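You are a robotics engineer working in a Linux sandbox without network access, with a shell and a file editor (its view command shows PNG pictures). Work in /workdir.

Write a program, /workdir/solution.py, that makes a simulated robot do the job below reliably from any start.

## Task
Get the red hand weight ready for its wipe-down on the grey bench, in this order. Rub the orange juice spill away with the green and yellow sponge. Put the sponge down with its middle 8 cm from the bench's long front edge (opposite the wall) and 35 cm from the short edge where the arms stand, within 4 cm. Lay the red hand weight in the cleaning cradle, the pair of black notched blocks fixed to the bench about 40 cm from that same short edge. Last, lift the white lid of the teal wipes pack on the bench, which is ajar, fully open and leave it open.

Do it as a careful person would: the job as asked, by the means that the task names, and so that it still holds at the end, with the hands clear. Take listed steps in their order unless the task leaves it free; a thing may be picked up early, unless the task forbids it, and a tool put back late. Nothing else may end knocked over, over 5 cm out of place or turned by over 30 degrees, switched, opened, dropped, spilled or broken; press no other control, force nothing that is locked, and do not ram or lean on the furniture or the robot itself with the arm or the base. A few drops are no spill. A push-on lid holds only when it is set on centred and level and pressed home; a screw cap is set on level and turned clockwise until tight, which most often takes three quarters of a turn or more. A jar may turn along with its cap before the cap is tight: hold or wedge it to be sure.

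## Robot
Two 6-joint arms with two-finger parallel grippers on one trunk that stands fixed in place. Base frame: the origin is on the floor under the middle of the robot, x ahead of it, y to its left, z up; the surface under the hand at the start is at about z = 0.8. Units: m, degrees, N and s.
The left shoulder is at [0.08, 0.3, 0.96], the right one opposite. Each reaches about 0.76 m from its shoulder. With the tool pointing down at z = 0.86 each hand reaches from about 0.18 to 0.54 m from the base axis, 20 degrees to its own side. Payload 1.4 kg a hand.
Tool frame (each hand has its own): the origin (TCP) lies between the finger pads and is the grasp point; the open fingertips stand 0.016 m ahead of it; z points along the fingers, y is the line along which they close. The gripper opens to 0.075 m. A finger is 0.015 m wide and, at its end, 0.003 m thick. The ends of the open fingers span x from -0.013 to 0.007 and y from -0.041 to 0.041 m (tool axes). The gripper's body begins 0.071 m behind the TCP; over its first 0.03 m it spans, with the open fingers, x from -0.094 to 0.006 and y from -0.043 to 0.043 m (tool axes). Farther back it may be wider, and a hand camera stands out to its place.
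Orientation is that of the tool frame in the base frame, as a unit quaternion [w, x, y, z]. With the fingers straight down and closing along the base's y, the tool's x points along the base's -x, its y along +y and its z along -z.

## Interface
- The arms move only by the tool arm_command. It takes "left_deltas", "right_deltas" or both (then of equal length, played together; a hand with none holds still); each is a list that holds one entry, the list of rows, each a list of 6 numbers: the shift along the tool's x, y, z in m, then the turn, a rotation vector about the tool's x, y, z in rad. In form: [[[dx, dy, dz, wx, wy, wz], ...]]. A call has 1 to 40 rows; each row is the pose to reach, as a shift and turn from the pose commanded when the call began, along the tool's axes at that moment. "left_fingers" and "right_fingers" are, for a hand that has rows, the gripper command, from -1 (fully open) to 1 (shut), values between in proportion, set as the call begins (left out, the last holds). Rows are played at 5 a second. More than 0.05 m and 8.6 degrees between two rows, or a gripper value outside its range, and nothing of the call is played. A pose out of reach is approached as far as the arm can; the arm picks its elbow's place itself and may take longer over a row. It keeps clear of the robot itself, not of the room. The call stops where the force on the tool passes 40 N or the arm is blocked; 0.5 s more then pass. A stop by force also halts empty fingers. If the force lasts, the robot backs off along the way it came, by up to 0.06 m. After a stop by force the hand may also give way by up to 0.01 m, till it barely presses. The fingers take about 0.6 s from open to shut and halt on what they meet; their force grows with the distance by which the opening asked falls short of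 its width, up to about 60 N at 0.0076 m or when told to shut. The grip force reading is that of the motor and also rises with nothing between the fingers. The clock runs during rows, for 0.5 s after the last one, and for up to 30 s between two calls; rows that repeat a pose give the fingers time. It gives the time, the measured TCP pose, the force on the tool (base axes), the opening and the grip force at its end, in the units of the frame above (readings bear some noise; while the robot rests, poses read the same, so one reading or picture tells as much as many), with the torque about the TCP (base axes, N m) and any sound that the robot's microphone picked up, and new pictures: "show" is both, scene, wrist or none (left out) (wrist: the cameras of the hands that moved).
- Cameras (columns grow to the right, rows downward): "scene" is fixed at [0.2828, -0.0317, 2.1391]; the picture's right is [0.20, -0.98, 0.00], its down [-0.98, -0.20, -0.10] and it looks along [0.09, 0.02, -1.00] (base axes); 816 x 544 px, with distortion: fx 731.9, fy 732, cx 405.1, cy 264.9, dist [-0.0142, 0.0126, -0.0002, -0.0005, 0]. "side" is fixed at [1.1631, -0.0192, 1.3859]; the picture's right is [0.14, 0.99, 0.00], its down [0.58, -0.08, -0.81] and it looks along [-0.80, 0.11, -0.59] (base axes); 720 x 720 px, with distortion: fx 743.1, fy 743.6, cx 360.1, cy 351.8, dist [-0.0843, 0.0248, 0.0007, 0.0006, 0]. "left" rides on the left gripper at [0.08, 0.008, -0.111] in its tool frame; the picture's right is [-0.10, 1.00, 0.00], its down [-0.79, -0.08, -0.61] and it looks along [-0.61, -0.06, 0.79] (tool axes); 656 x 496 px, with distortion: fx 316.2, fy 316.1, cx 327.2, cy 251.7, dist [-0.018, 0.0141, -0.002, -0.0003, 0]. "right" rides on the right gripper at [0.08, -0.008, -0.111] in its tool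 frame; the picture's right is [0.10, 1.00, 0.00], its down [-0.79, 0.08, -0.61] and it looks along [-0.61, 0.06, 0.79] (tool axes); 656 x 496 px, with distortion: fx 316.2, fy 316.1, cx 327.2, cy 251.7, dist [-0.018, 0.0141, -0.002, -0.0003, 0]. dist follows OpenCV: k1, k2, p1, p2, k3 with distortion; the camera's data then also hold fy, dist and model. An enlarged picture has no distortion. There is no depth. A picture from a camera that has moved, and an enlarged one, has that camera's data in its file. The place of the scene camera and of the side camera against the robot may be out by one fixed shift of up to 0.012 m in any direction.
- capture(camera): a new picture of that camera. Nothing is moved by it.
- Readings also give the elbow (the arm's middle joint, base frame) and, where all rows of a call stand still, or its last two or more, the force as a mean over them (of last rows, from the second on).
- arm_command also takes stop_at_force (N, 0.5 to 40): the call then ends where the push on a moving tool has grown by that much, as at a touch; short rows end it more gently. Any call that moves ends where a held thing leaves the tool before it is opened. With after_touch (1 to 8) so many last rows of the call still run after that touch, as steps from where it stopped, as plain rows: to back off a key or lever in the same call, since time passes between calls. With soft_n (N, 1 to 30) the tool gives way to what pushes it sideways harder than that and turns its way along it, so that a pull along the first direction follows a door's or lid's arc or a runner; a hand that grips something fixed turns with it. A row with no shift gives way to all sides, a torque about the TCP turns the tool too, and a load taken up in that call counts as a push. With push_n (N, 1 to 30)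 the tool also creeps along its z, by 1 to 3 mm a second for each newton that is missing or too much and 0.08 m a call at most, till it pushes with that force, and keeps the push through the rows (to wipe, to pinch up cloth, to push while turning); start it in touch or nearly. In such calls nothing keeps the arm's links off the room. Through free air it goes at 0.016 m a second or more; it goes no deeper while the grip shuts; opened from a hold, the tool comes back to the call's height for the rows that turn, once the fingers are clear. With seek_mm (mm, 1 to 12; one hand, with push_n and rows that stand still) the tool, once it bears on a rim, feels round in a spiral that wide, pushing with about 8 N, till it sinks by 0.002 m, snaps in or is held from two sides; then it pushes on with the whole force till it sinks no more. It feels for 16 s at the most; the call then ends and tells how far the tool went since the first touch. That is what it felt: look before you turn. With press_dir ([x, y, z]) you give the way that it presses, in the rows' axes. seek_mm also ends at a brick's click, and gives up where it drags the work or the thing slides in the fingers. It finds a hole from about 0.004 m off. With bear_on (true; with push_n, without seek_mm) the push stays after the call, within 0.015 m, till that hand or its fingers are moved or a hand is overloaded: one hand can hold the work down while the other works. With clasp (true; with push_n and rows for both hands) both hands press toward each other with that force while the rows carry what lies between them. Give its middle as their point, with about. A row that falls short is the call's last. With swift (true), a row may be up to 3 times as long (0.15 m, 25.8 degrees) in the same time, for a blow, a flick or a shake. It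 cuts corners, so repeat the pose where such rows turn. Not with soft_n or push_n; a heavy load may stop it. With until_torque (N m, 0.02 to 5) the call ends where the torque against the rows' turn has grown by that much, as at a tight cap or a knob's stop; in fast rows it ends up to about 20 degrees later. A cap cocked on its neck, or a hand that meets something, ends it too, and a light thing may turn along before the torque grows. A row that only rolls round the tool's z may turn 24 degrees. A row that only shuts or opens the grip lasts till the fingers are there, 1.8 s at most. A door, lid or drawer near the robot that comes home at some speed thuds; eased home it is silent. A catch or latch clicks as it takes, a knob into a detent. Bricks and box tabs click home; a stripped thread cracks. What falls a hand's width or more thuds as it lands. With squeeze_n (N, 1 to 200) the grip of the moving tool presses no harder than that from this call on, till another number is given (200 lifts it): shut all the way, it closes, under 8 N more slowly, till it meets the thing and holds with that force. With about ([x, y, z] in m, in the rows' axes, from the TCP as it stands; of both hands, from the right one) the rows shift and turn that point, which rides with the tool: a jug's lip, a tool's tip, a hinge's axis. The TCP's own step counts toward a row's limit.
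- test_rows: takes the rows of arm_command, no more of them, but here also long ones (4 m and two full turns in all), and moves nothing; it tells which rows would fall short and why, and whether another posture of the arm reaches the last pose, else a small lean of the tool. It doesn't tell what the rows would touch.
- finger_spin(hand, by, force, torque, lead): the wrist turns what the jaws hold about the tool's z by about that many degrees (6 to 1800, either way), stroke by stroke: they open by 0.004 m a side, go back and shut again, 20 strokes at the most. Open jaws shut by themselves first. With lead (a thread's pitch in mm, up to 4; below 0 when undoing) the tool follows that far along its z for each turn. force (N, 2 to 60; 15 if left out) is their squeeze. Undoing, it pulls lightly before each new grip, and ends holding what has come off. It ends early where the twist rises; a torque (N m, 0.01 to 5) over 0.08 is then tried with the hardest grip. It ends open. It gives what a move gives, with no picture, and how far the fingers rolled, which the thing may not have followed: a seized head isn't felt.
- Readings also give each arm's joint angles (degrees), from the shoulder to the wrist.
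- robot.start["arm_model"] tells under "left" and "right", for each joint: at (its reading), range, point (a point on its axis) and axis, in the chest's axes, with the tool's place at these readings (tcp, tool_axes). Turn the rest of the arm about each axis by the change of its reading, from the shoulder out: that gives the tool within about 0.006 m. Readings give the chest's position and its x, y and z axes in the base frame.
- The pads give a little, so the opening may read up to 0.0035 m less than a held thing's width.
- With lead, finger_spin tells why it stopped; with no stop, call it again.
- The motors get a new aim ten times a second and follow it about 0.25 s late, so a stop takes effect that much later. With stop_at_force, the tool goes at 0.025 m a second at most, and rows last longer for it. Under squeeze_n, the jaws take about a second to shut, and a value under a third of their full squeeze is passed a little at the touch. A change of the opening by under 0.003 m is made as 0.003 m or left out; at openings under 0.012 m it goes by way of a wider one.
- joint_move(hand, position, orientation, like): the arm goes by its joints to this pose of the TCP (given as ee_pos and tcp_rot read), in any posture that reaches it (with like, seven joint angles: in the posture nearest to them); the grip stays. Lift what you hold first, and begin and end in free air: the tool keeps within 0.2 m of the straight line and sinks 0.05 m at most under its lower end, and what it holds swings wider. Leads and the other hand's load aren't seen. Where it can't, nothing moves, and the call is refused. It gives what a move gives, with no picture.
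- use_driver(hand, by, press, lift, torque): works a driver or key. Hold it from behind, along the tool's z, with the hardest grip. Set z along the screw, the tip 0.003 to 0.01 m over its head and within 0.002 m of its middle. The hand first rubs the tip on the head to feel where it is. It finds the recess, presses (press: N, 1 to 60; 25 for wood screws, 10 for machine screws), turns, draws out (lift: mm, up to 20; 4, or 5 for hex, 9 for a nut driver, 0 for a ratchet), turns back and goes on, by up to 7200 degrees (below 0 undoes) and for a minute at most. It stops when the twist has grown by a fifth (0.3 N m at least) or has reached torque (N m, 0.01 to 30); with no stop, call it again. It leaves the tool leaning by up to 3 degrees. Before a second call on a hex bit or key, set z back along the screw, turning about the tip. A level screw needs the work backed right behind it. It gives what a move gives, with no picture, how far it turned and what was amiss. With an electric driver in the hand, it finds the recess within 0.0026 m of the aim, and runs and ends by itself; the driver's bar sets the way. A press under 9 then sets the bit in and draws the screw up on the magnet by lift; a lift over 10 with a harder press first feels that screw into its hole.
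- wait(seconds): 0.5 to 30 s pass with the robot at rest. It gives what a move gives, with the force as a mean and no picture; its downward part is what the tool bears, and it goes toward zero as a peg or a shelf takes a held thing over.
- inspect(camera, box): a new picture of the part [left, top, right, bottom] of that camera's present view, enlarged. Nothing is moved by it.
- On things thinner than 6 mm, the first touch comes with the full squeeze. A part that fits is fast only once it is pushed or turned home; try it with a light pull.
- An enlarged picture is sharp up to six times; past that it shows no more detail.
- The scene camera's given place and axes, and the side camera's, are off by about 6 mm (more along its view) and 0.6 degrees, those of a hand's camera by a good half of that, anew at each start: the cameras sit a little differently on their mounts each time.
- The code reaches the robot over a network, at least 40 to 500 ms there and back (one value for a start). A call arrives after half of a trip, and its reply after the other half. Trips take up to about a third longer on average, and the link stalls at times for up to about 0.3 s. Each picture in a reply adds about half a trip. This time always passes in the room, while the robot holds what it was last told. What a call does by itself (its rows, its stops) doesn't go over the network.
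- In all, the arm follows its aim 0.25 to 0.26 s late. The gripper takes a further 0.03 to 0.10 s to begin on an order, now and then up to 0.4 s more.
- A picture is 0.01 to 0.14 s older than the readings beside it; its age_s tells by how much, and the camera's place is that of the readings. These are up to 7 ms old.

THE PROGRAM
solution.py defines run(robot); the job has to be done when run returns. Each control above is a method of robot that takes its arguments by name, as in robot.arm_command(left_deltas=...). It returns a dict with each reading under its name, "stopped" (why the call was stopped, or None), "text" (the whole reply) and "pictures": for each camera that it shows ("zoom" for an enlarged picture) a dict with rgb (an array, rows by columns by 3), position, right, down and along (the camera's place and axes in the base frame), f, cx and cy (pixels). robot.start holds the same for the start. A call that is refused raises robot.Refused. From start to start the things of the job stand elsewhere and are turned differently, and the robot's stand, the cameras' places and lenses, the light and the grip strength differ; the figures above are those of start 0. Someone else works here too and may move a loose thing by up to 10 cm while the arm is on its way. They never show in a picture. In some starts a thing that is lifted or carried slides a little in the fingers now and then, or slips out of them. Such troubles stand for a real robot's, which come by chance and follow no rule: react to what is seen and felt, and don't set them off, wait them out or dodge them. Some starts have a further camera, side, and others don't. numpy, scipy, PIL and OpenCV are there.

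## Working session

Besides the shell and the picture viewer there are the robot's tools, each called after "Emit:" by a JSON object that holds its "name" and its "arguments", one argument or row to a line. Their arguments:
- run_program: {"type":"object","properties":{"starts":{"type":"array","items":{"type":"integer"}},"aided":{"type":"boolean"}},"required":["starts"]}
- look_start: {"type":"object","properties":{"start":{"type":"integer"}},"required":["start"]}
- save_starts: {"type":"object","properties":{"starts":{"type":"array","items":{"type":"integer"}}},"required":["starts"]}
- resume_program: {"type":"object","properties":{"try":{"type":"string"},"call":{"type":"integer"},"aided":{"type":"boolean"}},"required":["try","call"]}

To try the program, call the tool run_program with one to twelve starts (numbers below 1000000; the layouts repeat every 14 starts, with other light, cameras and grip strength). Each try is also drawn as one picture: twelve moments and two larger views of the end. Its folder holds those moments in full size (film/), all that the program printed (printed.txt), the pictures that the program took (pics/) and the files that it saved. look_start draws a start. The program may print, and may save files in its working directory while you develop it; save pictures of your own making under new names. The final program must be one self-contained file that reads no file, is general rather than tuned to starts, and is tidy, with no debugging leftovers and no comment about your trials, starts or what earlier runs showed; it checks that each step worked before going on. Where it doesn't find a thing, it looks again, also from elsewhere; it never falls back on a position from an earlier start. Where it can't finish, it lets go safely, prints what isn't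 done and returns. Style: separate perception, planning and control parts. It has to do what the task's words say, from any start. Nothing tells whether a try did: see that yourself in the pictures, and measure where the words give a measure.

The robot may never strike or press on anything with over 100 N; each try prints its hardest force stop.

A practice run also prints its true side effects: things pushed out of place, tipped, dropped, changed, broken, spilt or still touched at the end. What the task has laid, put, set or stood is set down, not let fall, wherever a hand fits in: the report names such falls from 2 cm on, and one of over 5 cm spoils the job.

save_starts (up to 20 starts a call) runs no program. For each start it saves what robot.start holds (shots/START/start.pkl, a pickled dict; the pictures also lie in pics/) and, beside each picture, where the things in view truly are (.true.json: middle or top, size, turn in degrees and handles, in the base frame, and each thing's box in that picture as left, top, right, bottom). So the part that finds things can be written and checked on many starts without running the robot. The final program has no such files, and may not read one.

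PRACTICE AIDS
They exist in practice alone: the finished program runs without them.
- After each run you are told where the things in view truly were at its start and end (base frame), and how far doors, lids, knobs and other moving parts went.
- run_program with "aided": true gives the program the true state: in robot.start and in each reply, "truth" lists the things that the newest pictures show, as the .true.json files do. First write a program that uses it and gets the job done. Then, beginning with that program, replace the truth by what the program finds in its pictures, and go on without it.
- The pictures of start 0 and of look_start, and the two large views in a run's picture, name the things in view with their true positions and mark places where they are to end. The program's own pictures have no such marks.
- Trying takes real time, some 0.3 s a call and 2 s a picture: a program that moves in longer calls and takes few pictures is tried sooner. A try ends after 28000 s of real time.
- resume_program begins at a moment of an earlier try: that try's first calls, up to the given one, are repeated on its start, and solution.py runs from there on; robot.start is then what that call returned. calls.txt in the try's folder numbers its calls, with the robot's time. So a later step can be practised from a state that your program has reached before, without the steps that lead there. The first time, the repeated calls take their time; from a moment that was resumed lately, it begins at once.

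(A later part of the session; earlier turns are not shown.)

```bash
cd /workdir && cat src/c_find.py
```

```text
# ---------------------------------------------------------------- perception: the things of the job

def ring(x, radius, corners):
    angles = np.arange(corners) * 2 * np.pi / corners
    return np.c_[np.full(corners, x), radius * np.cos(angles), radius * np.sin(angles)]


def slab(half_x, half_y, radius, heights):
    """Outlines of a rounded rectangle, in order, at each of the heights."""
    angles = np.radians([quarter + step for quarter in (0, 90, 180, 270) for step in (1, 23, 45, 67, 89)])
    way = np.c_[np.cos(angles), np.sin(angles)]
    flat = np.sign(way) * [half_x - radius, half_y - radius] + radius * way
    return np.vstack([np.c_[flat, np.full(len(flat), z)] for z in heights])


@dataclass(frozen=True, eq=False)
class Shape:
    """A thing's colours, its convex parts (x is its long way) and its origin's height over the bench."""
    name: str
    colours: tuple
    parts: list
    rest: float = 0.0

    def at(self, T):
        return [apply(T, part) for part in self.parts]


HEAD = np.vstack([ring(0.046, 0.0255, 6), ring(0.0505, 0.03, 6), ring(0.078, 0.03, 6), ring(0.0826, 0.0255, 6)])
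HANDLE = np.vstack([ring(x, 0.015 - 1.2 * x * x, 12) for x in (-0.05, -0.025, 0, 0.025, 0.05)])
WEIGHT = Shape("weight", ("red",), [HEAD, HEAD * [-1, 1, 1], HANDLE], 0.026)
SPONGE = Shape("sponge", ("green", "yellow"), [np.vstack([slab(0.045, 0.03, 0.008, [-0.014, 0.014]),
                                                          slab(0.043, 0.028, 0.007, [-0.016, 0.016])])], 0.016)
PACK = Shape("pack", ("teal",), [np.vstack([slab(0.08, 0.04, 0.01, [0.001]), slab(0.082, 0.055, 0.01, [0.01, 0.028]),
                                            slab(0.07, 0.04, 0.01, [0.044]),
                                            grid([-0.111, 0.111], [-0.058, 0.058], [0.0236])])])
RAMP = np.array([(x, y, z) for x in (0.061, 0.105) for y, z in ((0, 0), (0.014, 0.004), (0.051, 0.024), (0.065, 0.019), (0.065, 0))])
CRADLE = Shape("cradle", ("black",), [RAMP * [a, b, 1] for a in (1, -1) for b in (1, -1)]
               + [grid([0.061 * a, 0.105 * a], [-0.065, 0.065], [0, 0.004]) for a in (1, -1)])
CRADLE_SEAT = 0.004
HINGE = np.array([0.0, -0.037, 0.05])
LID_RIM = slab(0.054, 0.0365, 0.014, [0.003]) + [0, 0.0365, 0]
LID_AJAR, LID_OPEN = 30.0, 150.0
FINGER_EDGES = np.array([[(0.008, 0.0105, -0.03), (0.008, 0, 0.015)], [(-0.004, 0, 0.015), (-0.0105, 0, 0.008)],
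                         [(-0.0105, 0, 0.008), (-0.045, 0, -0.03)]])


def lid_pose(pack, angle):
    """The lid's frame: x along the hinge, y toward its tab."""
    return pack @ pose(HINGE, rot("x", angle))


def sample(image, pixels):
    """The image's values at an array of pixel positions."""
    flat = np.asarray(pixels, np.float32).reshape(-1, pixels.shape[-2], 2)
    values = cv2.remap(image, flat[..., 0], flat[..., 1], cv2.INTER_LINEAR, borderMode=cv2.BORDER_REPLICATE)
    return values.reshape(pixels.shape[:-1] + image.shape[2:])


def pixels_of(mask):
    return np.argwhere(mask)[:, ::-1]


def footprint(view, mask, z):
    """Middle, length, width and yaw of the rectangle round a mask, laid on the plane at z."""
    points = view.on_plane(cv2.convexHull(pixels_of(mask))[:, 0], z)[:, :2]
    middle, sides, yaw = cv2.minAreaRect(points.astype(np.float32))
    return np.array(middle), max(sides), min(sides), yaw if sides[0] > sides[1] else yaw + 90


def colour_mask(view, shape):
    return cv2.morphologyEx(view.mask(*shape.colours), cv2.MORPH_CLOSE, np.ones((5, 5), np.uint8))


def shape_outline(view, shape, mask, hidden=None):
    """The outline to fit a shape to; the pack's print and lid notch its mask, so only its hull counts."""
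    points = outline(view, mask, hidden)
    if shape is PACK and len(points):
        hull = cv2.convexHull(pixels_of(mask))
        points = points[[cv2.pointPolygonTest(hull, tuple(point), True) < 1.5 for point in points]]
    return points


def robust_fit(misfit, guess):
    for scale in (20, 1):
        guess = least_squares(misfit, guess, loss="soft_l1", f_scale=scale, x_scale=0.01, max_nfev=30).x
    return guess


def fit_on_plane(view, shape, mask, guess, hidden=None):
    """The pose, shifted and turned about the vertical from a guess, that best explains the mask, and its misfit (m)."""
    points = shape_outline(view, shape, mask, hidden)
    if len(points) < 25:
        return guess, math.inf
    pixel = np.linalg.norm(guess[:3, 3] - view.frame[:3, 3]) / view.focal[0]

    def moved(x):
        return nudged(guess, np.array([x[0], x[1], 0, 0, 0, x[2]]))

    def misfit(x):
        blur = x[3] / pixel
        return np.r_[outline_misfit(view, points, shape.at(moved(x))) - blur, x[:3] / [0.02, 0.02, 0.3], 4 * blur]

    x = robust_fit(misfit, np.zeros(4))
    return moved(x), np.percentile(abs(misfit(x)[:-4]), 75) * pixel


def find(view, shape, within):
    """The pose of a thing lying on the bench, or None. within(point) tells where it may be."""
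    length, width = np.ptp(np.vstack(shape.parts), axis=0)[:2]
    pieces = [(mask, footprint(view, mask, BENCH_Z + 0.025)[0]) for mask in blobs(colour_mask(view, shape), 100)]
    pieces = [piece for piece in pieces if within(piece[1])][:4]
    groups = [sum(mask for mask, b in pieces if np.linalg.norm(a - b) < 0.85 * length) for _, a in pieces[:1]]
    best, least = None, 0.0045
    for mask in [mask for mask, _ in pieces] + groups:
        middle, long, wide, yaw = footprint(view, mask, BENCH_Z + 0.025)
        if not (0.8 < long / length < 1.6 and 0.6 < wide / width < 1.9):
            continue
        for turn in (0, 90) if long < 1.3 * wide else (0,):
            T, misfit = fit_on_plane(view, shape, mask, level_pose([*middle, BENCH_Z + shape.rest], yaw + turn))
            if misfit < least:
                best, least = T, misfit
    return best


def find_cradle(view):
    """The nearest pair of empty black blocks side by side; the frame's y points toward the arms."""
    blocks = [(mask, *footprint(view, mask, BENCH_Z + 0.012)) for mask in blobs(view.mask("black"), 200)]
    blocks = [block for block in blocks if 0.11 < block[2] < 0.17 and 0.035 < block[3] < 0.075]
    found = []
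    for a, b in itertools.combinations(blocks, 2):
        apart = a[1] - b[1]
        if abs(np.linalg.norm(apart) - 0.166) < 0.02 and abs(wrap(a[4] - b[4], 180)) < 15:
            yaw = math.degrees(math.atan2(apart[1], apart[0])) % 180
            T, misfit = fit_on_plane(view, CRADLE, a[0] | b[0], level_pose([*(a[1] + b[1]) / 2, BENCH_Z], yaw))
            if misfit < 0.0045:
                found.append(T)
    return min(found, key=lambda T: T[0, 3], default=None)


def find_bench(view, cradle):
    """The bench's frame at the corner of its front and short edges: x along the front edge, y out over it."""
    frame = cradle @ pose(rotation=rot("z", -90))
    distances, corner = np.arange(0.15, 0.65, 0.003), []
    for outward, ends in (([-1, 0, 0], ([0, -0.2, 0], [0, 0.35, 0])), ([0, 1, 0], ([-0.3, 0, 0], [0.15, 0, 0]))):
        points = apply(frame, distances[:, None, None] * outward + between(*ends, 80))
        brightness = np.percentile(sample(view.value, view.project(points)), 60, axis=1)
        edges = [k for k in range(10, len(distances) - 10) if brightness[k:k + 10].max() < 0.72 < brightness[k - 10:k - 3].max()]
        if not edges:
            return None
        corner.append(distances[edges[0]] * np.array(outward))
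    return frame @ pose(sum(corner))


def facing_arms(pack):
    """The pack's pose with its y, the side where the lid gapes, toward the arms."""
    return level_pose(pack[:3, 3], yaw_of(pack) % 180)


def find_spill(view, within, covered):
    """Points round the juice on the bench, with its glint; none if it is clean. covered: parts that stand in the way."""
    free = 1 - grown(view.paint(covered), 3)
    juice = view.mask("orange") & free
    glint = (view.value > 1.45).astype(np.uint8) & free
    pieces = [piece for piece in blobs(grown(juice | glint, 1), 12) if (piece & juice).any()]
    rims = [view.on_plane(cv2.convexHull(pixels_of(piece))[:, 0], BENCH_Z) for piece in pieces]
    rims = [rim for rim in rims if within(rim.mean(axis=0)) and 0.004 < np.ptp(rim, axis=0).max() < 0.2]
    return np.vstack([rim for rim in rims if np.linalg.norm(rim.mean(axis=0) - rims[0].mean(axis=0)) < 0.1] + [np.zeros((0, 3))])


def measure_lid(view, pack):
    """The lid's angle: the one at which its rim runs along the strongest edges of the picture."""
    angles = np.arange(0.0, LID_OPEN + 7, 2)
    rim = np.vstack([between(a, b, 1 + int(np.linalg.norm(b - a) / 0.002)) for a, b in zip(LID_RIM, np.roll(LID_RIM, -1, axis=0))])
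    rim = rim[rim[:, 1] > 0.02]
    outward = np.sign(rim - [0, 0.035, 0.003]) * (abs(rim - [0, 0.035, 0]) > [0.042, 0.027, 1])
    image = np.log(view.rgb + 0.1)
    strength = []
    for angle in angles:
        inside, outside = (sample(image, view.project(apply(lid_pose(pack, angle), rim + d * outward))) for d in (-0.002, 0.002))
        strength.append(np.minimum(np.linalg.norm(inside - outside, axis=1), 0.35).mean())
    return angles[np.argmax(strength)], strength


def find_mount(view, tool, width):
    """The hand camera's true place in the tool frame, from the open fingers' edges, and how clear these were."""
    mount = inverse(tool) @ view.frame
    points, normals = [], []
    for side in (1, -1):
        edges = (FINGER_EDGES + [0, width / 2, 0]) * [1, side, 1]
        inside = view.project(edges.mean(axis=(0, 1)), mount)
        for a, b in edges:
            start, end = view.project(np.array([a, b]), mount)
            normal = (end - start)[::-1] * [1, -1] / np.linalg.norm(end - start)
            count = 2 + int(np.linalg.norm(end - start) / 4)
            points.append(between(a, b, count))
            normals += [normal * np.sign(normal @ (start - inside))] * count
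    points, normals = np.vstack(points), np.array(normals)
    brightness = np.log(view.value + 0.1)
    shift = np.zeros(3)
    for step, reach in ((0.0015, 9), (0.0004, 4)):
        shifts = shift + step * grid(*[range(-reach, reach + 1)] * 3)
        pixels = view.project(points - shifts[:, None], mount)
        contrast = np.clip(sample(brightness, pixels + 2 * normals) - sample(brightness, pixels - 2 * normals), -0.1, 0.6).mean(axis=1)
        shift = shifts[contrast.argmax()]
    return shifted(mount, shift), contrast.max()


def hand_mask(view, tool, width):
    """The pixels that the dark fingers and gripper body take up."""
    parts = [grid([-0.1, 0.012], [side * (width / 2 - 0.008), side * (width / 2 + 0.04)], [-0.08, 0.022]) for side in (1, -1)]
    parts.append(grid([-0.1, 0.01], [-0.08, 0.08], [-0.1, -0.05]))
    dark = (view.value < 0.55) & (view.saturation * view.value < 0.1)
    return grown(dark.astype(np.uint8) & view.paint([apply(tool, part) for part in parts]), 2)


def mask_near(view, shape, T, pixels):
    """The pieces of the thing's colour that lie mostly within so many pixels of where it is expected."""
    expected = grown(view.paint(shape.at(T)), pixels)
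    pieces = [piece for piece in blobs(colour_mask(view, shape), 100) if (piece & expected).sum() > 0.4 * piece.sum()]
    return sum(pieces, np.zeros_like(expected))


def register(view, tool, width, shape, T):
    """The step from the believed to the true tool pose, seen by the hand camera against a thing at T; or None."""
    mount = inverse(tool) @ view.frame
    points = shape_outline(view, shape, mask_near(view, shape, T, 40), hand_mask(view, tool, width))
    if len(points) < 40:
        return None
    parts = shape.at(T)
    spread = np.array([0.006, 0.006, 0.004, 0.015, 0.015, 0.03])
    step = robust_fit(lambda x: np.r_[outline_misfit(view, points, parts, nudged(tool, x) @ mount), x / spread], np.zeros(6))
    misfit = np.percentile(abs(outline_misfit(view, points, parts, nudged(tool, step) @ mount)), 70)
    view.misfit = misfit
    plausible = np.all(abs(step) < [0.045, 0.045, 0.03, 0.16, 0.16, 0.3])
    return step if plausible and misfit < (5 if shape is PACK else 2.5) else None
```

```bash
cd /workdir && cat src/d_plan.py
```

```text
# ---------------------------------------------------------------- planning

SPONGE_GOAL = np.array([0.35, -0.08, SPONGE.rest])
SEAT = pose([0, 0, CRADLE_SEAT + WEIGHT.rest])
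OPEN, AROUND_HANDLE, OFF_HANDLE, ON_SPONGE, SHUT = 0.075, 0.06, 0.044, 0.038, 0.0
HOVER = 0.045
LEAST_EASE, GOOD_EASE = 0.1, 0.48


@dataclass
class Scene:
    """Where things are. things maps each loose shape that lies on the bench to its pose."""
    bench: np.ndarray
    cradle: np.ndarray
    things: dict
    spill: np.ndarray
    lid: float = LID_AJAR

    def on_bench(self, point, margin=0.0):
        x, y, _ = apply(inverse(self.bench), [point[0], point[1], BENCH_Z])
        return margin < x < 0.7 and -0.62 < y < -margin

    def sponge_goal(self):
        return apply(self.bench, SPONGE_GOAL)

    def with_thing(self, shape, T):
        return replace(self, things={**self.things, shape: T})

    def without(self, shape):
        return replace(self, things={other: T for other, T in self.things.items() if other is not shape})


@dataclass
class Plan:
    """Tool poses and how easy they are: 1 is well within reach and clear of everything, 0 is just impossible."""
    ease: float = -math.inf
    poses: tuple = ()
    hold: np.ndarray = None
    tilt: float = 0.0
    lean: float = 0.0


def easiest(plans):
    return max(plans, key=lambda plan: plan.ease, default=Plan())


def hand_points(width):
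    """Points over the hand's surface, in the tool frame."""
    fingers = np.vstack([between((x0, width / 2 + y0, 0.016), (x1, width / 2 + y1, -0.06), 7)
                         for x0, x1 in ((0.007, 0.007), (-0.005, -0.08)) for y0, y1 in ((0, 0), (0.003, 0.033))])
    body = grid(np.linspace(-0.094, 0.006, 4), np.linspace(-1, 1, 4) * max(0.045, width / 2 + 0.033), [-0.065, -0.1])
    wrist = grid([-0.09, 0], [-0.045, 0.045], [-0.15, -0.2])
    camera = apply(pose([0.08, 0, -0.111], rot("y", -38)), grid([-0.013, 0.013], [-0.021, 0, 0.021], [-0.025, 0.003]))
    return np.vstack([fingers, fingers * [1, -1, 1], body, wrist, camera])


class Room:
    """What stands on the bench, as boxes. The parts of the bench beyond the job count as cluttered."""

    def __init__(self, scene, without=None):
        parts = [(scene.cradle, grid([-0.6, -0.21], [-0.6, 0.42], [0, 0.125])),
                 (scene.cradle, grid([-0.6, -0.125], [-0.6, 0], [0, 0.02])),
                 (scene.cradle, grid([-0.6, 0.14], [-0.6, -0.11], [0, 0.125]))]
        parts += [(scene.cradle, part) for part in CRADLE.parts]
        parts += [(T, part) for shape, T in scene.things.items() if shape is not without for part in shape.parts]
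        if PACK in scene.things and without is not PACK:
            parts.append((lid_pose(scene.things[PACK], scene.lid), grid([-0.055, 0.055], [0, 0.083], [-0.002, 0.008])))
        self.frames = np.array([inverse(T @ pose((part.min(axis=0) + part.max(axis=0)) / 2)) for T, part in parts])
        self.halves = np.array([np.ptp(part, axis=0) / 2 for _, part in parts])

    def clearance(self, points):
        """Each point's distance from the nearest box, below zero inside it."""
        beyond = abs(points @ self.frames[:, :3, :3].transpose(0, 2, 1) + self.frames[:, None, :3, 3]) - self.halves[:, None]
        return (np.linalg.norm(np.maximum(beyond, 0), axis=2) + np.minimum(beyond.max(axis=2), 0)).min(axis=0)


def ease_of(arm, room, poses, points):
    """Points far behind the fingertips need more room, as the hand's angle is uncertain; the tips may graze the bench."""
    ease = 1.0
    for T in poses:
        ease = min(ease, arm.reach(T)[1] / 0.025)
        if ease < 0:
            return ease - 1
    behind = np.maximum(0.016 - points[:, 2], 0)
    for T in poses:
        placed = apply(T, points)
        gaps = np.minimum(room.clearance(placed), placed[:, 2] - BENCH_Z + np.maximum(0.006 - 0.1 * behind, 0))
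        ease = min(ease, (gaps / (0.01 + 0.07 * behind)).min())
    return ease


def plan_route(arm, room, start, end, points):
    """Postures from start to end that pass over everything, no higher than is needed."""

    def gap(postures):
        placed = np.vstack([apply(arm.place(q), points) for q in postures])
        return min(room.clearance(placed).min(), placed[:, 2].min() - BENCH_Z)

    straight = list(between(start, end, 30))
    margin = 0.035 if abs(end - start).max() > 25 else np.clip(gap([start, end]) - 0.003, 0.005, 0.035)
    if gap(straight) > margin:
        return straight
    for height in BENCH_Z + np.arange(0.07, 0.31, 0.015):
        over = [arm.raised(q, height) for q in straight]
        if gap(over) > 0.035:
            break
    return [start] + over + [end]


def above(T, height):
    return shifted(T, height * UP)


def far_view(grasp):
    return above(shifted(grasp, 0.02 * grasp[:3, 0] - 0.075 * grasp[:3, 2]), 0.035)


def near_view(grasp):
    return backed(grasp, 0.06)


def taking(grasp):
    return grasp, near_view(grasp), far_view(grasp), above(grasp, HOVER)


def putting(place):
    return place, backed(place, 0.06), above(place, HOVER)


def detour(arm, posture, T):
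    """A small cost for the turning of joints that it takes to get to T."""
    return abs(arm.reach(T)[0] - posture).max() / 1500


def bearing(arm, point):
    return math.degrees(math.atan2(point[1] - arm.base[1], point[0] - arm.base[0]))


# The sponge is taken across its width, the hand tilted as far as the spill's distance calls for.

def sponge_grip(tilt, twist=0, lean=0):
    return tool_pose([-0.02 * tilt / 45, 0, 0.007], twist, tilt, lean)


def plan_wipe(arm, scene, hold):
    """Sideways strokes, to and fro in three lanes, that carry the sponge past the juice on all sides."""
    room, grip = Room(scene, SPONGE), inverse(hold)
    points = np.vstack([hand_points(ON_SPONGE), apply(hold, grid([-0.045, 0, 0.045], [-0.03, 0.03], [0.004]))])
    plans = []
    for turn, overlap in itertools.product(range(-60, 61, 12), (0.025, 0.015, 0.005)):
        frame = level_pose([0, 0, BENCH_Z + SPONGE.rest], bearing(arm, scene.spill.mean(axis=0)) + turn)
        spill = apply(inverse(frame), scene.spill)[:, :2]
        middle = (spill.min(axis=0) + spill.max(axis=0)) / 2
        u, v = np.maximum(np.ptp(spill, axis=0) / 2 - [0.045, 0.03] + [0.8 * overlap, 1.4 * overlap], [0.003, 0.025])
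        strokes = [(0, 1), (0, -1), (0, 1), (1, 1), (1, -1), (1, 1), (-1, 1), (-1, -1), (-1, 1), (0, 1), (0, -1), (0, 0)]
        poses = [frame @ pose([middle[0] + a * u, middle[1] + b * v, 0]) @ grip for a, b in strokes]
        ease = ease_of(arm, room, [poses[k] for k in (3, 4, 6, 7)] + [above(poses[0], HOVER)], points)
        plans.append(Plan(ease - 15 * (0.025 - overlap) - abs(turn) / 1000, poses))
    return easiest(plans)


def plan_sponge_put(arm, scene, hold, point):
    room, points = Room(scene, SPONGE), hand_points(OPEN)
    points = np.vstack([points, apply(hold, grid([-0.045, 0.045], [-0.03, 0.03], [0.004]))])
    plans = []
    for turn, short in itertools.product(range(-48, 49, 12), (0, 0.01)):
        T = level_pose(point, bearing(arm, point) + turn) @ pose([-short, 0, 0]) @ inverse(hold)
        plans.append(Plan(ease_of(arm, room, [T, above(T, HOVER)], points) - abs(turn) / 600 - 15 * short, [T]))
    return easiest(plans)


def sponge_tilts(arm, scene):
    """For each tilt of the hand, how easy the rest of the sponge's work is with it."""
    eases = {}
    for tilt in range(10, 46, 5):
        hold = inverse(sponge_grip(tilt))
        eases[tilt] = plan_sponge_put(arm, scene, hold, scene.sponge_goal()).ease
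        if len(scene.spill):
            eases[tilt] = min(eases[tilt], plan_wipe(arm, scene, hold).ease)
    return eases


def plan_sponge_grasp(arm, scene, posture, tilts=None):
    room, points, plans = Room(scene, SPONGE), hand_points(OPEN), []
    for (tilt, later), flip in itertools.product((tilts or sponge_tilts(arm, scene)).items(), (0, 180)):
        for twist, lean in itertools.product((0, -7, 7), (0, -5, 5, -10, 10)) if later > 0 else ():
            T = above(scene.things[SPONGE], abs(lean) * 0.0004) @ level_pose([0, 0, 0], flip) @ sponge_grip(tilt, twist, lean)
            ease = min(later, ease_of(arm, room, taking(T), points))
            cost = abs(twist) / 50 + abs(lean) / 80 + tilt / 500 + detour(arm, posture, T)
            plans.append(Plan(ease - cost, [T], inverse(sponge_grip(tilt))))
    return easiest(plans)


def plan_sponge_turn(arm, scene, posture):
    """A push with shut fingers on one end of the sponge's near side that swings it round to where it can be taken."""
    sponge, room, tilts, plans = scene.things[SPONGE], Room(scene, SPONGE), sponge_tilts(arm, scene), []
    outward = bearing(arm, sponge[:3, 3])
    frame = level_pose(sponge[:3, 3], outward + wrap(yaw_of(sponge) + 90 - outward, 180))
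    for end, angle in itertools.product((1, -1), (35, 50, 65)):
        pivot = frame @ pose([0, -0.024 * end, 0])
        after = pivot @ level_pose([0, 0, 0], -0.8 * end * angle) @ inverse(pivot) @ sponge
        if not scene.on_bench(after[:3, 3], 0.025) or room.clearance(apply(after, grid([-0.045, 0.045], [-0.03, 0.03], [0]))).min() < 0:
            continue
        later = plan_sponge_grasp(arm, scene.with_thing(SPONGE, after), posture, tilts).ease
        for tilt in (15, 25, 35, 45):
            touch = np.array([-0.034 - 0.016 * math.sin(math.radians(tilt)), 0.057 * end, 0.008])
            poses = [pivot @ tool_pose(touch - [0.012, 0, 0], 0, tilt)]
            poses += [pivot @ tool_pose(rot("z", -end * a) @ touch, -end * a / 2, tilt) for a in np.linspace(0, angle, 8)]
            ease = ease_of(arm, room, poses[::4] + list(taking(poses[0])), hand_points(SHUT))
            plans.append(Plan(min(ease, later) - angle / 500, poses))
    return easiest(plans)


# The weight is taken by its handle: the hand's tilt along it stays, its lean round it is free.

def weight_grip(T, flip, tilt, lean):
    return backed(level_pose(T[:3, 3], yaw_of(T) + flip) @ tool_pose([0, 0, 0], 0, tilt, lean), 0.002)


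def weight_puts(arm, scene, target, tilt, leans):
    room, points = Room(scene, WEIGHT), hand_points(OFF_HANDLE)
    places = [(lean, weight_grip(target, flip, tilt, lean)) for flip in (0, 180) for lean in leans]
    return [Plan(ease_of(arm, room, putting(T), points), [T], tilt=tilt, lean=lean) for lean, T in places]


def cradle_puts(arm, scene):
    """For each tilt of the hand, the ways to lay the weight in the cradle."""
    return {tilt: weight_puts(arm, scene, scene.cradle @ SEAT, tilt, range(-55, 56, 5)) for tilt in range(-10, 36, 5)}


def flattest(puts, lean):
    """The easiest of these ways for a weight taken with that lean, preferring one that lays it on a flat of its heads."""
    return easiest(replace(put, ease=put.ease - abs(wrap(put.lean - lean, 60)) / 200) for put in puts if put.ease > 0)


def weight_grasps(arm, scene, tilts, leans):
    room, points, T = Room(scene, WEIGHT), hand_points(AROUND_HANDLE), scene.things[WEIGHT]
    for flip, tilt, lean in itertools.product((0, 180), tilts, leans):
        grasp = weight_grip(T, flip, tilt, lean)
        ease = ease_of(arm, room, taking(grasp), points)
        if ease > 0:
            yield Plan(ease - abs(lean) / 300, [grasp], inverse(grasp) @ T, tilt, lean)


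def plan_weight_grasp(arm, scene, posture, puts=None):
    """A grasp with which this arm can go on to the cradle."""
    puts = puts or cradle_puts(arm, scene)
    tilts = [tilt for tilt in puts if easiest(puts[tilt]).ease > 0]
    return easiest(replace(grasp, ease=min(grasp.ease, flattest(puts[grasp.tilt], grasp.lean).ease) - detour(arm, posture, grasp.poses[0]))
                   for grasp in weight_grasps(arm, scene, tilts, range(-24, 25, 6)))


def plan_weight_move(arm, scene, posture, target):
    """A grasp with which this arm can lay the weight at the target; the poses are the grasp and the place."""
    plans = []
    for grasp in weight_grasps(arm, scene, range(-10, 36, 9), (-12, 0, 12)):
        put = easiest(weight_puts(arm, scene, target, grasp.tilt, [grasp.lean]))
        cost = detour(arm, posture, grasp.poses[0]) + detour(arm, arm.reach(grasp.poses[0])[0], put.poses[0])
        plans.append(replace(grasp, ease=min(grasp.ease, put.ease) - cost, poses=grasp.poses + put.poses))
    return easiest(plans)


def rate_sponge(arm, scene, posture):
    """How easily the sponge is taken and used, if need be after turning it."""
    ease = plan_sponge_grasp(arm, scene, posture).ease
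    return ease if ease > GOOD_EASE else max(ease, plan_sponge_turn(arm, scene, posture).ease)


def sponge_lanes(arm, scene):
    """Points along the strips of bench that the hand passes low over when it works with the sponge."""
    ends = [scene.things[SPONGE][:3, 3], scene.sponge_goal(), *scene.spill[::4]]
    return np.vstack([apply(level_pose(end, bearing(arm, end)), between([0, 0, 0], [-0.17, 0, 0], 6)) for end in ends])


def free_spots(scene, toward, keep_off):
    """Poses for the weight on bare bench, away from the points keep_off and pointing roughly at an arm, nearest first."""
    room, body = Room(scene, WEIGHT), grid(np.linspace(-0.083, 0.083, 6), [-0.03, 0.03], [0])
    middles = apply(scene.bench, grid(np.arange(0.045, 0.36, 0.02), np.arange(-0.5, -0.06, 0.02), [WEIGHT.rest]))
    for middle in sorted(middles, key=lambda point: np.linalg.norm(point - toward.base)):
        for turn in (0, 18, -18, 36):
            T = level_pose(middle, bearing(toward, middle) + turn)
            points = apply(T, body)
            if (room.clearance(points - 0.015 * UP).min() > 0.025 and all(scene.on_bench(point, 0.012) for point in points)
                    and np.linalg.norm(points[:, :2] - keep_off[:, None, :2], axis=2).min() > 0.035):
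                yield T


def plan_staging(giver, taker, scene, posture, for_sponge):
    """Where the giver is to lay the weight so that the taker can bring it to the cradle, or None.

    With for_sponge, what counts most is that it is out of the way of the giver's work with the sponge."""
    puts = cradle_puts(taker, scene)
    keep_off = sponge_lanes(giver, scene) if for_sponge else scene.sponge_goal()[None]
    options = []
    for target in itertools.islice(free_spots(scene, taker, keep_off), 30):
        after = scene.with_thing(WEIGHT, target)
        move = plan_weight_move(giver, scene, posture, target).ease
        onward = plan_weight_grasp(taker, after, taker.reach(tool_pose(target[:3, 3], yaw_of(target), 25))[0], puts).ease
        if move > LEAST_EASE and (for_sponge or onward > LEAST_EASE):
            options.append((min(move, max(onward, 0)), target))
    options.sort(key=lambda option: -option[0])
    if for_sponge:
        options = [(rate_sponge(giver, scene.with_thing(WEIGHT, T), posture) + min(ease, 0.6), T) for ease, T in options[:6]]
    return max(options, key=lambda option: option[0], default=(0, None))[1]


# The lid is swung over by the tips of the shut fingers, slipped in under it.

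def plan_lid(arm, scene):
    """Poses: a view of the pack, the way in under the lid, and the arc to a little past its stop."""
    pack, plans = scene.things[PACK], []
    room = Room(scene, PACK)
    for turn, tilt in itertools.product((0, -15, 15), (58, 50, 42)):
        heading = yaw_of(pack) - 90 + turn
        arc = [backed(tool_pose(apply(lid_pose(pack, angle), [0, 0.058, 0]), heading, np.interp(angle, [18, 150], [tilt, 35])), 0.016)
               for angle in np.linspace(18, LID_OPEN + 14, 20)]
        entry = shifted(arc[0], 0.035 * pack[:3, 1])
        poses = [above(shifted(arc[0], 0.075 * pack[:3, 1]), 0.03), entry] + arc
        ease = ease_of(arm, room, poses[:2] + arc[::6] + [above(arc[-1], HOVER)], hand_points(SHUT))
        plans.append(Plan(ease - abs(turn) / 100 - (58 - tilt) / 80, poses))
    return easiest(plans)
```

```bash
cd /workdir && cat src/e_arm.py src/z_dev.py
```

```text
# ---------------------------------------------------------------- control: arms and cameras

class Setback(Exception):
    """An action went wrong in a way that a fresh look and another attempt may mend."""


class Link:
    """The robot and its latest readings."""

    def __init__(self, robot):
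        self.robot = robot
        self.readings = dict(robot.start)

    def call(self, control, **arguments):
        reply = getattr(self.robot, control)(**arguments)
        self.readings.update(reply)
        return reply

    def view(self, camera):
        return View(self.call("capture", camera=camera)["pictures"][camera])

    def close_view(self, camera, point, radius):
        """An enlarged view round a point from a fixed camera."""
        picture = self.robot.start["pictures"][camera]
        local = np.array([picture[axis] for axis in ("right", "down", "along")]) @ (point - picture["position"])
        middle = local[:2] / local[2] * picture["f"] + [picture["cx"], picture["cy"]]
        size = np.array(picture["rgb"].shape[1::-1])
        half = np.minimum(radius * picture["f"] / local[2] * size / size.min(), size / 2 - 1)
        middle = np.clip(middle, half, size - 1 - half)
        box = [int(value) for value in (*(middle - half), *(middle + half))]
        return View(self.call("inspect", camera=camera, box=box)["pictures"]["zoom"])


class Arm:
    """One arm. Its soft joints rest off their aim, so each move is aimed beyond its goal by the present droop."""

    SOFTNESS = np.array([0.0, 0.8, 0.8, 1.5, 1.5, 1.5])

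    def __init__(self, link, side):
        self.link, self.side = link, side
        self.model = Kinematics(link.robot.start, side)
        self.aim = self.read_pose
        self.mount, self.mount_contrast = find_mount(View(link.robot.start["pictures"][side]), self.pose, self.width)
        self.held, self.hold = None, None

    def reading(self, name):
        return self.link.readings[f"{self.side}_{name}"]

    @property
    def read_pose(self):
        return pose(self.reading("ee_pos"), Rotation.from_quat(np.roll(self.reading("tcp_rot"), -1)).as_matrix())

    @property
    def pose(self):
        return nudged(self.read_pose, self.model.error)

    @property
    def posture(self):
        return self.model.solve(self.read_pose)[0]

    @property
    def droop(self):
        return self.model.solve(self.aim)[0] - self.posture

    @property
    def width(self):
        return self.reading("width")

    @property
    def lift_force(self):
        return self.reading("wrist_force")[2]

    def points(self):
        """The hand and what it holds, in the tool frame."""
        held = self.held.at(self.hold) if self.held else []
        return np.vstack([hand_points(self.width), *held])

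    def send(self, targets, opening=None):
        """Plays tool poses as they are, and gives the reason if the robot stopped short."""
        for first in range(0, len(targets), 25):
            chunk = targets[first:first + 25]
            steps = [inverse(self.aim) @ T for T in chunk]
            rows = [np.r_[step[:3, 3], Rotation.from_matrix(step[:3, :3]).as_rotvec()].tolist() for step in steps]
            arguments = {f"{self.side}_deltas": [rows]}
            if opening is not None:
                arguments[f"{self.side}_fingers"] = 1 - 2 * opening / OPEN
            reply = self.link.call("arm_command", **arguments)
            self.aim = self.read_pose if reply["stopped"] else chunk[-1]
            if reply["stopped"]:
                return reply["stopped"]
        return None

    def aim_through(self, postures, pace):
        """Aims the joints through the postures, at most pace (m) a row."""
        postures = np.clip(postures, self.model.low + [1, 1, 6, 1, 1, 1], self.model.high - 1)
        corners = [self.model.solve(self.aim)[0], *postures]
        dense = np.vstack([between(a, b, 2 + int(abs(b - a).max())) for a, b in zip(corners, corners[1:])])
        poses = [self.model.forward(q) for q in dense]
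        steps = np.array([difference(A, B) for A, B in zip(poses, poses[1:])])
        lengths = np.maximum(np.linalg.norm(steps[:, :3], axis=1) / pace, np.linalg.norm(steps[:, 3:], axis=1) / min(5 * pace, 0.1))
        way = np.r_[0, np.cumsum(lengths + 1e-9)]
        marks = np.linspace(0, way[-1], 1 + math.ceil(way[-1]))[1:]
        stopped = self.send([self.model.forward(q) for q in np.column_stack([np.interp(marks, way, joint) for joint in dense.T])])
        if stopped:
            raise Setback(stopped)

    def follow(self, poses, pace=0.012, droop=None):
        """Takes the tool along straight lines through the poses."""
        corners, postures = [self.pose, *poses], []
        for A, B in zip(corners, corners[1:]):
            step = difference(A, B)
            shares = np.linspace(0, 1, 2 + int(np.linalg.norm(step[:3]) / 0.01))[1:]
            postures += [self.model.reach(nudged(A, share * step))[0] for share in shares]
        self.aim_through(np.array(postures) + (self.droop if droop is None else droop), pace)

    def settle(self, T, tolerance=0.002):
        for _ in range(4):
            step = difference(self.pose, T)
            if np.linalg.norm(step[:3]) < tolerance and np.linalg.norm(step[3:]) < 10 * tolerance:
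                break
            self.follow([T])

    def travel(self, T, room):
        """Goes to the pose over whatever is in the way."""
        route = np.array(plan_route(self.model, room, self.posture, self.model.reach(T)[0], self.points()))
        load = 10 if self.held is WEIGHT else 0
        sags = np.array([self.sag(q, load) for q in route]) - self.sag(route[0], load)
        self.aim_through(route + self.droop + sags, 0.016 if self.held else 0.028)

    def sag(self, q, load):
        """How far the joints give under a load (N) at the TCP."""
        height = self.model.forward(q)[2, 3]
        levers = np.array([self.model.forward(q + turn)[2, 3] - height for turn in np.eye(6)]) / math.radians(1)
        return self.SOFTNESS * levers * load

    def set_fingers(self, opening):
        """Closing on something soft can end the call early, so it is given twice if need be."""
        if self.send([self.aim] * 4, opening):
            self.send([self.aim] * 4, opening)

    def view(self):
        """The hand camera's view, with its place mended by where it shows the open fingers."""
        view = self.link.view(self.side)
        view.frame = self.pose @ inverse(self.read_pose) @ view.frame
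        if self.width > 0.055:
            mount, contrast = find_mount(view, self.pose, self.width)
            if contrast > self.mount_contrast:
                self.mount, self.mount_contrast = mount, contrast
        view.frame = self.pose @ self.mount
        return view

    def sight(self, shape, T):
        """Learns from the hand camera where the tool truly is against a thing at T; gives the size of the correction."""
        step = register(self.view(), self.pose, self.width, shape, T)
        if step is None:
            raise Setback(f"the {shape.name} is not where it was seen")
        self.model.error = self.model.error + step * [1, 1, 1, 0, 0, 1]
        return np.linalg.norm(step[:3])

    def lower(self, T, force, depth=0.025):
        """Sinks straight toward T until what is under the hand bears so much force (N), at most depth past T."""
        self.follow([above(T, 0.022)], pace=0.008)
        free = self.lift_force
        while self.pose[2, 3] > T[2, 3] - depth:
            before = self.pose[2, 3]
            self.follow([above(T, before - T[2, 3] - 0.005)], pace=0.005)
            if self.lift_force > free + force:
                return
            free = min(free, self.lift_force)
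        raise Setback("nothing was felt under the hand")


# ---- development logging
import pickle, time, traceback
LOG = []
def _fmt(v):
    if isinstance(v, np.ndarray):
        if v.shape == (4, 4): return f"T({(v[:3,3]).round(3).tolist()} yaw {yaw_of(v):.0f})"
        return str(v.round(4).tolist()) if v.size < 8 else f"arr{v.shape}"
    if isinstance(v, Plan): return f"Plan({v.ease:.2f} t{v.tilt} l{v.lean})"
    if isinstance(v, Shape): return v.name
    if isinstance(v, Arm): return v.side
    if isinstance(v, float): return f"{v:.3f}"
    return str(v) if isinstance(v, (int, str, bool, type(None))) else '.'
STATE = {}
def _trace(cls, name, show):
    f = getattr(cls, name)
    def g(self, *a, **k):
        link = self.link; n0 = STATE.get('n', 0)
        if show == 'pre': print(f"[{n0}|{link.readings['clock']:.0f}s] {name}", *map(_fmt, a))
        r = f(self, *a, **k)
        if show != 'pre': print(f"   [{STATE.get('n',0)}] {name}", show(self, a, r))
        return r
    setattr(cls, name, g)
def _arm(x): return f"p {x.pose[:3,3].round(3)} F {x.reading('wrist_force')} w {x.width} g {x.reading('finger_force')}"
def _err(x): return f"err {(x.model.error[:3]*1000).round(1)} {math.degrees(x.model.error[5]):.1f}"
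for _n in ('move_weight', 'turn_sponge', 'use_sponge', 'wipe', 'cradle_weight', 'open_lid'): _trace(Job, _n, 'pre')
_trace(Job, 'survey', lambda s, a, r: ' '.join(f"{k.name} {_fmt(v)}" for k, v in s.scene.things.items()) + f" cradle {_fmt(s.scene.cradle)} goal {s.scene.sponge_goal()[:2].round(3)}")
_trace(Job, 'look_for_spill', lambda s, a, r: (np.ptp(s.scene.spill, axis=0)[:2].round(3), s.scene.spill.mean(axis=0)[:2].round(3)) if len(s.scene.spill) else 'clean')
_trace(Job, 'approach', lambda s, a, r: f"{_fmt(r)} q {a[0].model.reach(r.poses[0])[0].round()} tilt {math.degrees(math.acos(-r.poses[0][2,2])):.0f}")
_trace(Job, 'lift', lambda s, a, r: _arm(a[0]))
_trace(Job, 'hover', lambda s, a, r: f"{_arm(a[0])} off {(difference(a[0].pose, above(a[1], HOVER))[:3]*1000).round()}")
_trace(Job, 'locate_held', lambda s, a, r: f"{r} {_err(a[0])}")
_trace(Arm, 'sight', lambda s, a, r: f"{_err(s)} mount {(s.mount[:3,3]*1000).round(1)} {STATE.get('reg')}")
_trace(Arm, 'lower', lambda s, a, r: f"{_arm(s)} off {(difference(a[0], s.pose)[:3]*1000).round(1)}")
_trace(Arm, 'set_fingers', lambda s, a, r: f"{a[0]} {_arm(s)}")
_register = register
def register(view, tool, width, shape, T):
    r = _register(view, tool, width, shape, T)
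    STATE['reg'] = f"misfit {getattr(view,'misfit',-1):.2f} rot {None if r is None else np.degrees(r[3:]).round(1)}"
    if r is None: print('   register failed', STATE['reg'])
    LOG.append(dict(kind='reg', n=STATE['n'], tool=tool, width=width, shape=shape.name, T=T, frame=view.frame, step=r))
    return r
_call = Link.call
def call(self, control, **k):
    r = _call(self, control, **k); STATE['n'] = STATE.get('n', 0) + 1
    if r.get('stopped'): print('   STOP', STATE['n'], r['stopped'][:150])
    for key in r:
        if 'reach' in key: print('   REACH', STATE['n'], key, str(r[key])[:200])
    LOG.append(dict(kind=control, n=STATE['n'], args=k, pictures=r.get('pictures'), truth=r.get('truth'), read={a: b for a, b in self.readings.items() if a not in ('pictures', 'truth', 'text', 'arm_model')}))
    return r
Link.call = call
_send = Arm.send
def send(self, targets, opening=None):
    r = _send(self, targets, opening)
    LOG.append(dict(kind='send', n=STATE['n'], side=self.side, aim=self.aim, read=self.read_pose, held=self.held and self.held.name, F=self.reading('wrist_force'), M=self.reading('wrist_torque'), error=self.model.error, last=[self.model.solve(T)[0] for T in targets[-3:]]))
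    return r
Arm.send = send
_run = run
def run(robot):
    t0 = time.time()
    try: _run(robot)
    except Exception: traceback.print_exc()
    print('calls', STATE.get('n'), 'real', round(time.time() - t0))
    pickle.dump(LOG, open('log.pkl', 'wb'))
```

```bash
cd /workdir && cat src/f_job.py
```

```text
# ---------------------------------------------------------------- control: the job

class Impossible(Exception):
    """The job can't be taken any further."""


class Job:
    PARKS = {"left": tool_pose([0.3, 0.5, 1.0], 40, 20), "right": tool_pose([0.3, -0.3, 1.02], 0, 20)}
    LOOKOUTS = {"left": tool_pose([0.3, 0.24, 1.08], -25, 0), "right": tool_pose([0.3, -0.16, 1.08], 25, 0)}

    def __init__(self, robot):
        self.link = Link(robot)
        self.left, self.right = Arm(self.link, "left"), Arm(self.link, "right")
        self.cameras = [camera for camera in ("scene", "side") if camera in robot.start["pictures"]]
        self.scene = None
        self.lid_open = False

    # Looking

    def views(self):
        """Views of the whole bench, each from another place."""
        for camera in self.cameras:
            yield self.link.view(camera)
        for arm in (self.left, self.right):
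            self.go_high(arm, self.LOOKOUTS[arm.side])
            view = arm.view()
            self.park(arm)
            yield view

    def survey(self):
        """Finds the things anew, with the arms out of the way."""
        things = {}
        for view in self.views():
            if self.scene is None:
                cradle = find_cradle(view)
                bench = None if cradle is None else find_bench(view, cradle)
                if bench is None:
                    continue
                self.scene = Scene(bench, cradle, {}, np.zeros((0, 3)))
            for shape in (SPONGE, WEIGHT, PACK):
                T = None if shape in things else find(view, shape, lambda point: self.scene.on_bench(point, -0.02))
                if T is not None:
                    things[shape] = facing_arms(T) if shape is PACK else T
            if len(things) == 3:
                self.scene.things = things
                return
        raise Setback("not everything was found")

    def look_for_spill(self):
        """Looks closely round the juice as last seen, or over the whole bench if it has not been seen yet."""
        scene = self.scene
        covered = [part for shape, T in scene.things.items() for part in shape.at(T)]
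        covered.append(np.vstack([apply(lid_pose(scene.things[PACK], angle), LID_RIM) for angle in (0, 60, LID_OPEN)]))
        covered += [apply(arm.pose, arm.points()) for arm in (self.left, self.right) if arm.held]
        if self.stain is None:
            for view in self.views():
                scene.spill = find_spill(view, lambda point: scene.on_bench(point) and point[1] > scene.cradle[1, 3] - 0.15, covered)
                if len(scene.spill):
                    self.stain = scene.spill.mean(axis=0)
                    return
            raise Impossible("the spill was not found")
        view = self.link.close_view(self.cameras[0], self.stain, 0.16)
        scene.spill = find_spill(view, lambda point: np.linalg.norm(point - self.stain) < 0.12, covered)

    def locate_held(self, arm):
        """Sees from above where the held thing is, and makes the arm's idea of its place agree."""
        expected = arm.pose @ arm.hold
        for camera in self.cameras:
            view = self.link.close_view(camera, expected[:3, 3], 0.15)
            mask = mask_near(view, arm.held, expected, 60)
            hand = grown(view.paint([apply(arm.pose, hand_points(arm.width))]), 40)
            T, misfit = fit_on_plane(view, arm.held, mask, expected, hand & grown(view.mask("black") & (1 - mask), 2))
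            step = difference(expected, T)
            if misfit < 0.003 and mask.sum() > 0.35 * view.paint(arm.held.at(T)).sum() and np.linalg.norm(step[:3]) < 0.05:
                turn = np.r_[0, 0, 0, 0, 0, step[5]]
                arm.model.error = arm.model.error + turn
                arm.model.error = arm.model.error + np.r_[T[:3, 3] - (arm.pose @ arm.hold)[:3, 3], 0, 0, 0]
                return True
        return False

    # Moving

    def go_high(self, arm, T):
        start, end = arm.posture, arm.model.solve(T)[0]
        if abs(end - start).max() > 8:
            route = [arm.model.raised(q, BENCH_Z + 0.19) for q in between(start, end, 30)]
            arm.aim_through(np.array(route + [end]) + arm.droop, 0.03)

    def park(self, arm):
        self.go_high(arm, self.PARKS[arm.side])
        arm.model.error = arm.model.error * [1, 1, 1, 0, 0, 0]

    def approach(self, arm, shape, make_plan, opening):
        """Brings the open hand to just short of a grasp, looking and planning again on the way."""
        arm.set_fingers(opening)
        plan = make_plan()
        for _ in range(3):
            if plan.ease < LEAST_EASE:
                raise Setback(f"the {shape.name} can't be reached")
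            arm.travel(far_view(plan.poses[0]), Room(self.scene))
            arm.sight(shape, self.scene.things[shape])
            plan = make_plan()
            if plan.ease > LEAST_EASE and abs(arm.model.reach(far_view(plan.poses[0]))[0] - arm.posture).max() < 30:
                break
        for _ in range(3):
            arm.settle(near_view(plan.poses[0]))
            if arm.sight(shape, self.scene.things[shape]) < 0.006:
                break
        return plan

    def take(self, arm, shape, make_plan):
        plan = self.approach(arm, shape, make_plan, OPEN if shape is SPONGE else AROUND_HANDLE)
        grasp = plan.poses[0]
        arm.settle(backed(grasp, 0.045))
        for distance in (0.028, 0.012):
            arm.follow([backed(grasp, distance)], pace=0.008)
        arm.settle(grasp)
        arm.set_fingers(ON_SPONGE if shape is SPONGE else SHUT)
        arm.held, arm.hold = shape, plan.hold
        self.check_grip(arm)
        self.scene = self.scene.without(shape)
        self.lift(arm, HOVER + 0.01)
        self.check_grip(arm)
        return plan

    def lift(self, arm, height):
        top = above(arm.pose, height)
        if arm.held is WEIGHT:
            arm.follow([above(arm.pose, 0.01)], pace=0.006, droop=arm.droop + arm.sag(arm.posture, 10))
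        arm.follow([top], pace=0.01)
        arm.settle(top, 0.008)

    def check_grip(self, arm):
        force = arm.reading("finger_force")
        if not (force > 1.5 and arm.width > 0.025 if arm.held is SPONGE else 0.018 < arm.width < 0.037):
            shape, arm.held = arm.held, None
            raise Setback(f"the {shape.name} is not in the fingers")

    def hover(self, arm, place):
        """Carries the held thing to above a place."""
        arm.travel(above(place, HOVER), Room(self.scene))
        arm.settle(above(place, HOVER), 0.005)
        self.check_grip(arm)
        if self.locate_held(arm):
            arm.settle(above(place, HOVER), 0.003)

    def release(self, arm):
        """Opens, and draws the hand clear the way its fingers allow."""
        shape, arm.held = arm.held, None
        arm.set_fingers(OFF_HANDLE if shape is WEIGHT else OPEN)
        if shape is WEIGHT:
            arm.follow([backed(arm.pose, 0.055)], pace=0.008)
        arm.follow([above(arm.pose, 0.03 if shape is WEIGHT else HOVER)])

    def lay_weight(self, arm, place, tolerance):
        """Sets the weight down at the tool pose place; if it lands off by more than tolerance it is lifted again."""
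        self.hover(arm, place)
        for attempts_left in (2, 1, 0):
            arm.lower(place, 3)
            arm.follow([arm.pose], pace=0.006, droop=arm.droop - arm.sag(arm.posture, 7))
            self.locate_held(arm)
            step = difference(arm.pose, place)
            if not attempts_left or np.linalg.norm(step[:2]) < tolerance and abs(step[5]) < 12 * tolerance:
                break
            self.lift(arm, 0.03)
            arm.settle(above(place, HOVER), 0.003)
        self.release(arm)

    # The steps

    def move_weight(self, target):
        arm, scene = self.left, self.scene
        plan = self.take(arm, WEIGHT, lambda: plan_weight_move(arm.model, scene, arm.posture, target))
        self.lay_weight(arm, plan.poses[1], 0.02)

    def turn_sponge(self):
        arm = self.left
        plan = self.approach(arm, SPONGE, lambda: plan_sponge_turn(arm.model, self.scene, arm.posture), OPEN)
        arm.set_fingers(SHUT)
        arm.follow([above(plan.poses[0], 0.025)])
        arm.settle(plan.poses[0])
        arm.follow(plan.poses[1:], pace=0.006)
        arm.follow([above(backed(arm.pose, 0.02), 0.04)])

    def use_sponge(self):
        """Wipes up what is left of the juice and puts the sponge at its goal, or first makes that possible."""
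        arm, scene = self.left, self.scene
        ease = plan_sponge_grasp(arm.model, scene, arm.posture).ease
        if ease < GOOD_EASE:
            turned = plan_sponge_turn(arm.model, scene, arm.posture).ease
            if max(ease, turned) < min(GOOD_EASE, rate_sponge(arm.model, scene.without(WEIGHT), arm.posture) - 0.15):
                target = plan_staging(arm.model, self.right.model, scene, arm.posture, True)
                if target is not None:
                    return self.move_weight(target)
            if turned > max(LEAST_EASE, ease + 0.2):
                return self.turn_sponge()
        self.take(arm, SPONGE, lambda: plan_sponge_grasp(arm.model, scene, arm.posture))
        for press in (0.006, 0.01, 0.014):
            if not len(self.scene.spill):
                break
            self.wipe(arm, press)
            arm.travel(above(tool_pose(self.scene.sponge_goal(), 0, 35), 0.1), Room(self.scene))
            self.look_for_spill()
        place = plan_sponge_put(arm.model, self.scene, arm.hold, self.scene.sponge_goal()).poses[0]
        self.hover(arm, place)
        arm.lower(place, 1.5)
        self.release(arm)

    def wipe(self, arm, press):
        strokes = plan_wipe(arm.model, self.scene, arm.hold).poses
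        self.hover(arm, strokes[0])
        arm.lower(strokes[0], 2)
        level = arm.pose[2, 3] - strokes[0][2, 3]
        arm.follow([above(T, level - press) for T in strokes], pace=0.011)
        self.lift(arm, HOVER)
        self.check_grip(arm)

    def cradle_weight(self):
        arm, scene = self.right, self.scene
        if plan_weight_grasp(arm.model, scene, arm.posture).ease < GOOD_EASE:
            target = plan_staging(self.left.model, arm.model, scene, self.left.posture, False)
            if target is not None and self.stagings < 3:
                self.stagings += 1
                return self.move_weight(target)
        grasp = self.take(arm, WEIGHT, lambda: plan_weight_grasp(arm.model, scene, arm.posture))
        put = flattest(cradle_puts(arm.model, self.scene)[grasp.tilt], grasp.lean)
        self.lay_weight(arm, put.poses[0], 0.007)

    def open_lid(self):
        arm = max((self.right, self.left), key=lambda arm: plan_lid(arm.model, self.scene).ease)
        view, entry, *arc = plan_lid(arm.model, self.scene).poses
        arm.set_fingers(SHUT)
        arm.travel(view, Room(self.scene))
        for _ in range(3):
            arm.settle(view)
            if arm.sight(PACK, self.scene.things[PACK]) < 0.008:
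                break
        arm.settle(entry)
        arm.settle(arc[0], 0.003)
        for first in range(1, len(arc), 5):
            arm.follow(arc[first:first + 5], pace=0.007)
        arm.follow([above(backed(arm.pose, 0.03), 0.03)])
        self.scene.lid = LID_OPEN
        arm.travel(view, Room(self.scene))
        arm.view()
        self.lid_open = True

    def open_steps(self):
        """The steps that the last survey shows as not done, in their order."""
        scene = self.scene
        seated = difference(scene.cradle @ SEAT, scene.things[WEIGHT])
        off = scene.cradle[:3, :3].T @ seated[:3]
        done = [not len(scene.spill),
                np.linalg.norm(scene.things[SPONGE][:3, 3] - scene.sponge_goal()) < 0.028,
                abs(off[0]) < 0.012 and abs(off[1]) < 0.018 and abs(wrap(math.degrees(seated[5]), 180)) < 10,
                self.lid_open]
        steps = [("wipe up the spill", self.use_sponge), ("put the sponge down at its place", self.use_sponge),
                 ("lay the weight in the cradle", self.cradle_weight), ("open the lid", self.open_lid)]
        return [step for step, is_done in zip(steps, done) if not is_done]

    def let_go(self, arm):
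        """Sets down whatever the hand still holds, and gets the arm out of the way."""
        if arm.held:
            try:
                self.check_grip(arm)
                arm.lower(above(arm.pose, BENCH_Z + arm.held.rest - (arm.pose @ arm.hold)[2, 3]), 3)
                self.release(arm)
            except Setback:
                arm.held = None
        if arm.pose[2, 3] < BENCH_Z + 0.07 and SHUT + 0.003 < arm.width < OFF_HANDLE + 0.01:
            arm.set_fingers(OPEN)
        self.park(arm)

    def run(self):
        self.stain, self.stagings = None, 0
        for _ in range(14):
            try:
                for arm in (self.left, self.right):
                    self.let_go(arm)
                self.survey()
                self.look_for_spill()
                steps = self.open_steps()
                if not steps:
                    return
                steps[0][1]()
            except Setback as setback:
                print("Trying again:", setback)


def run(robot):
    Job(robot).run()
```

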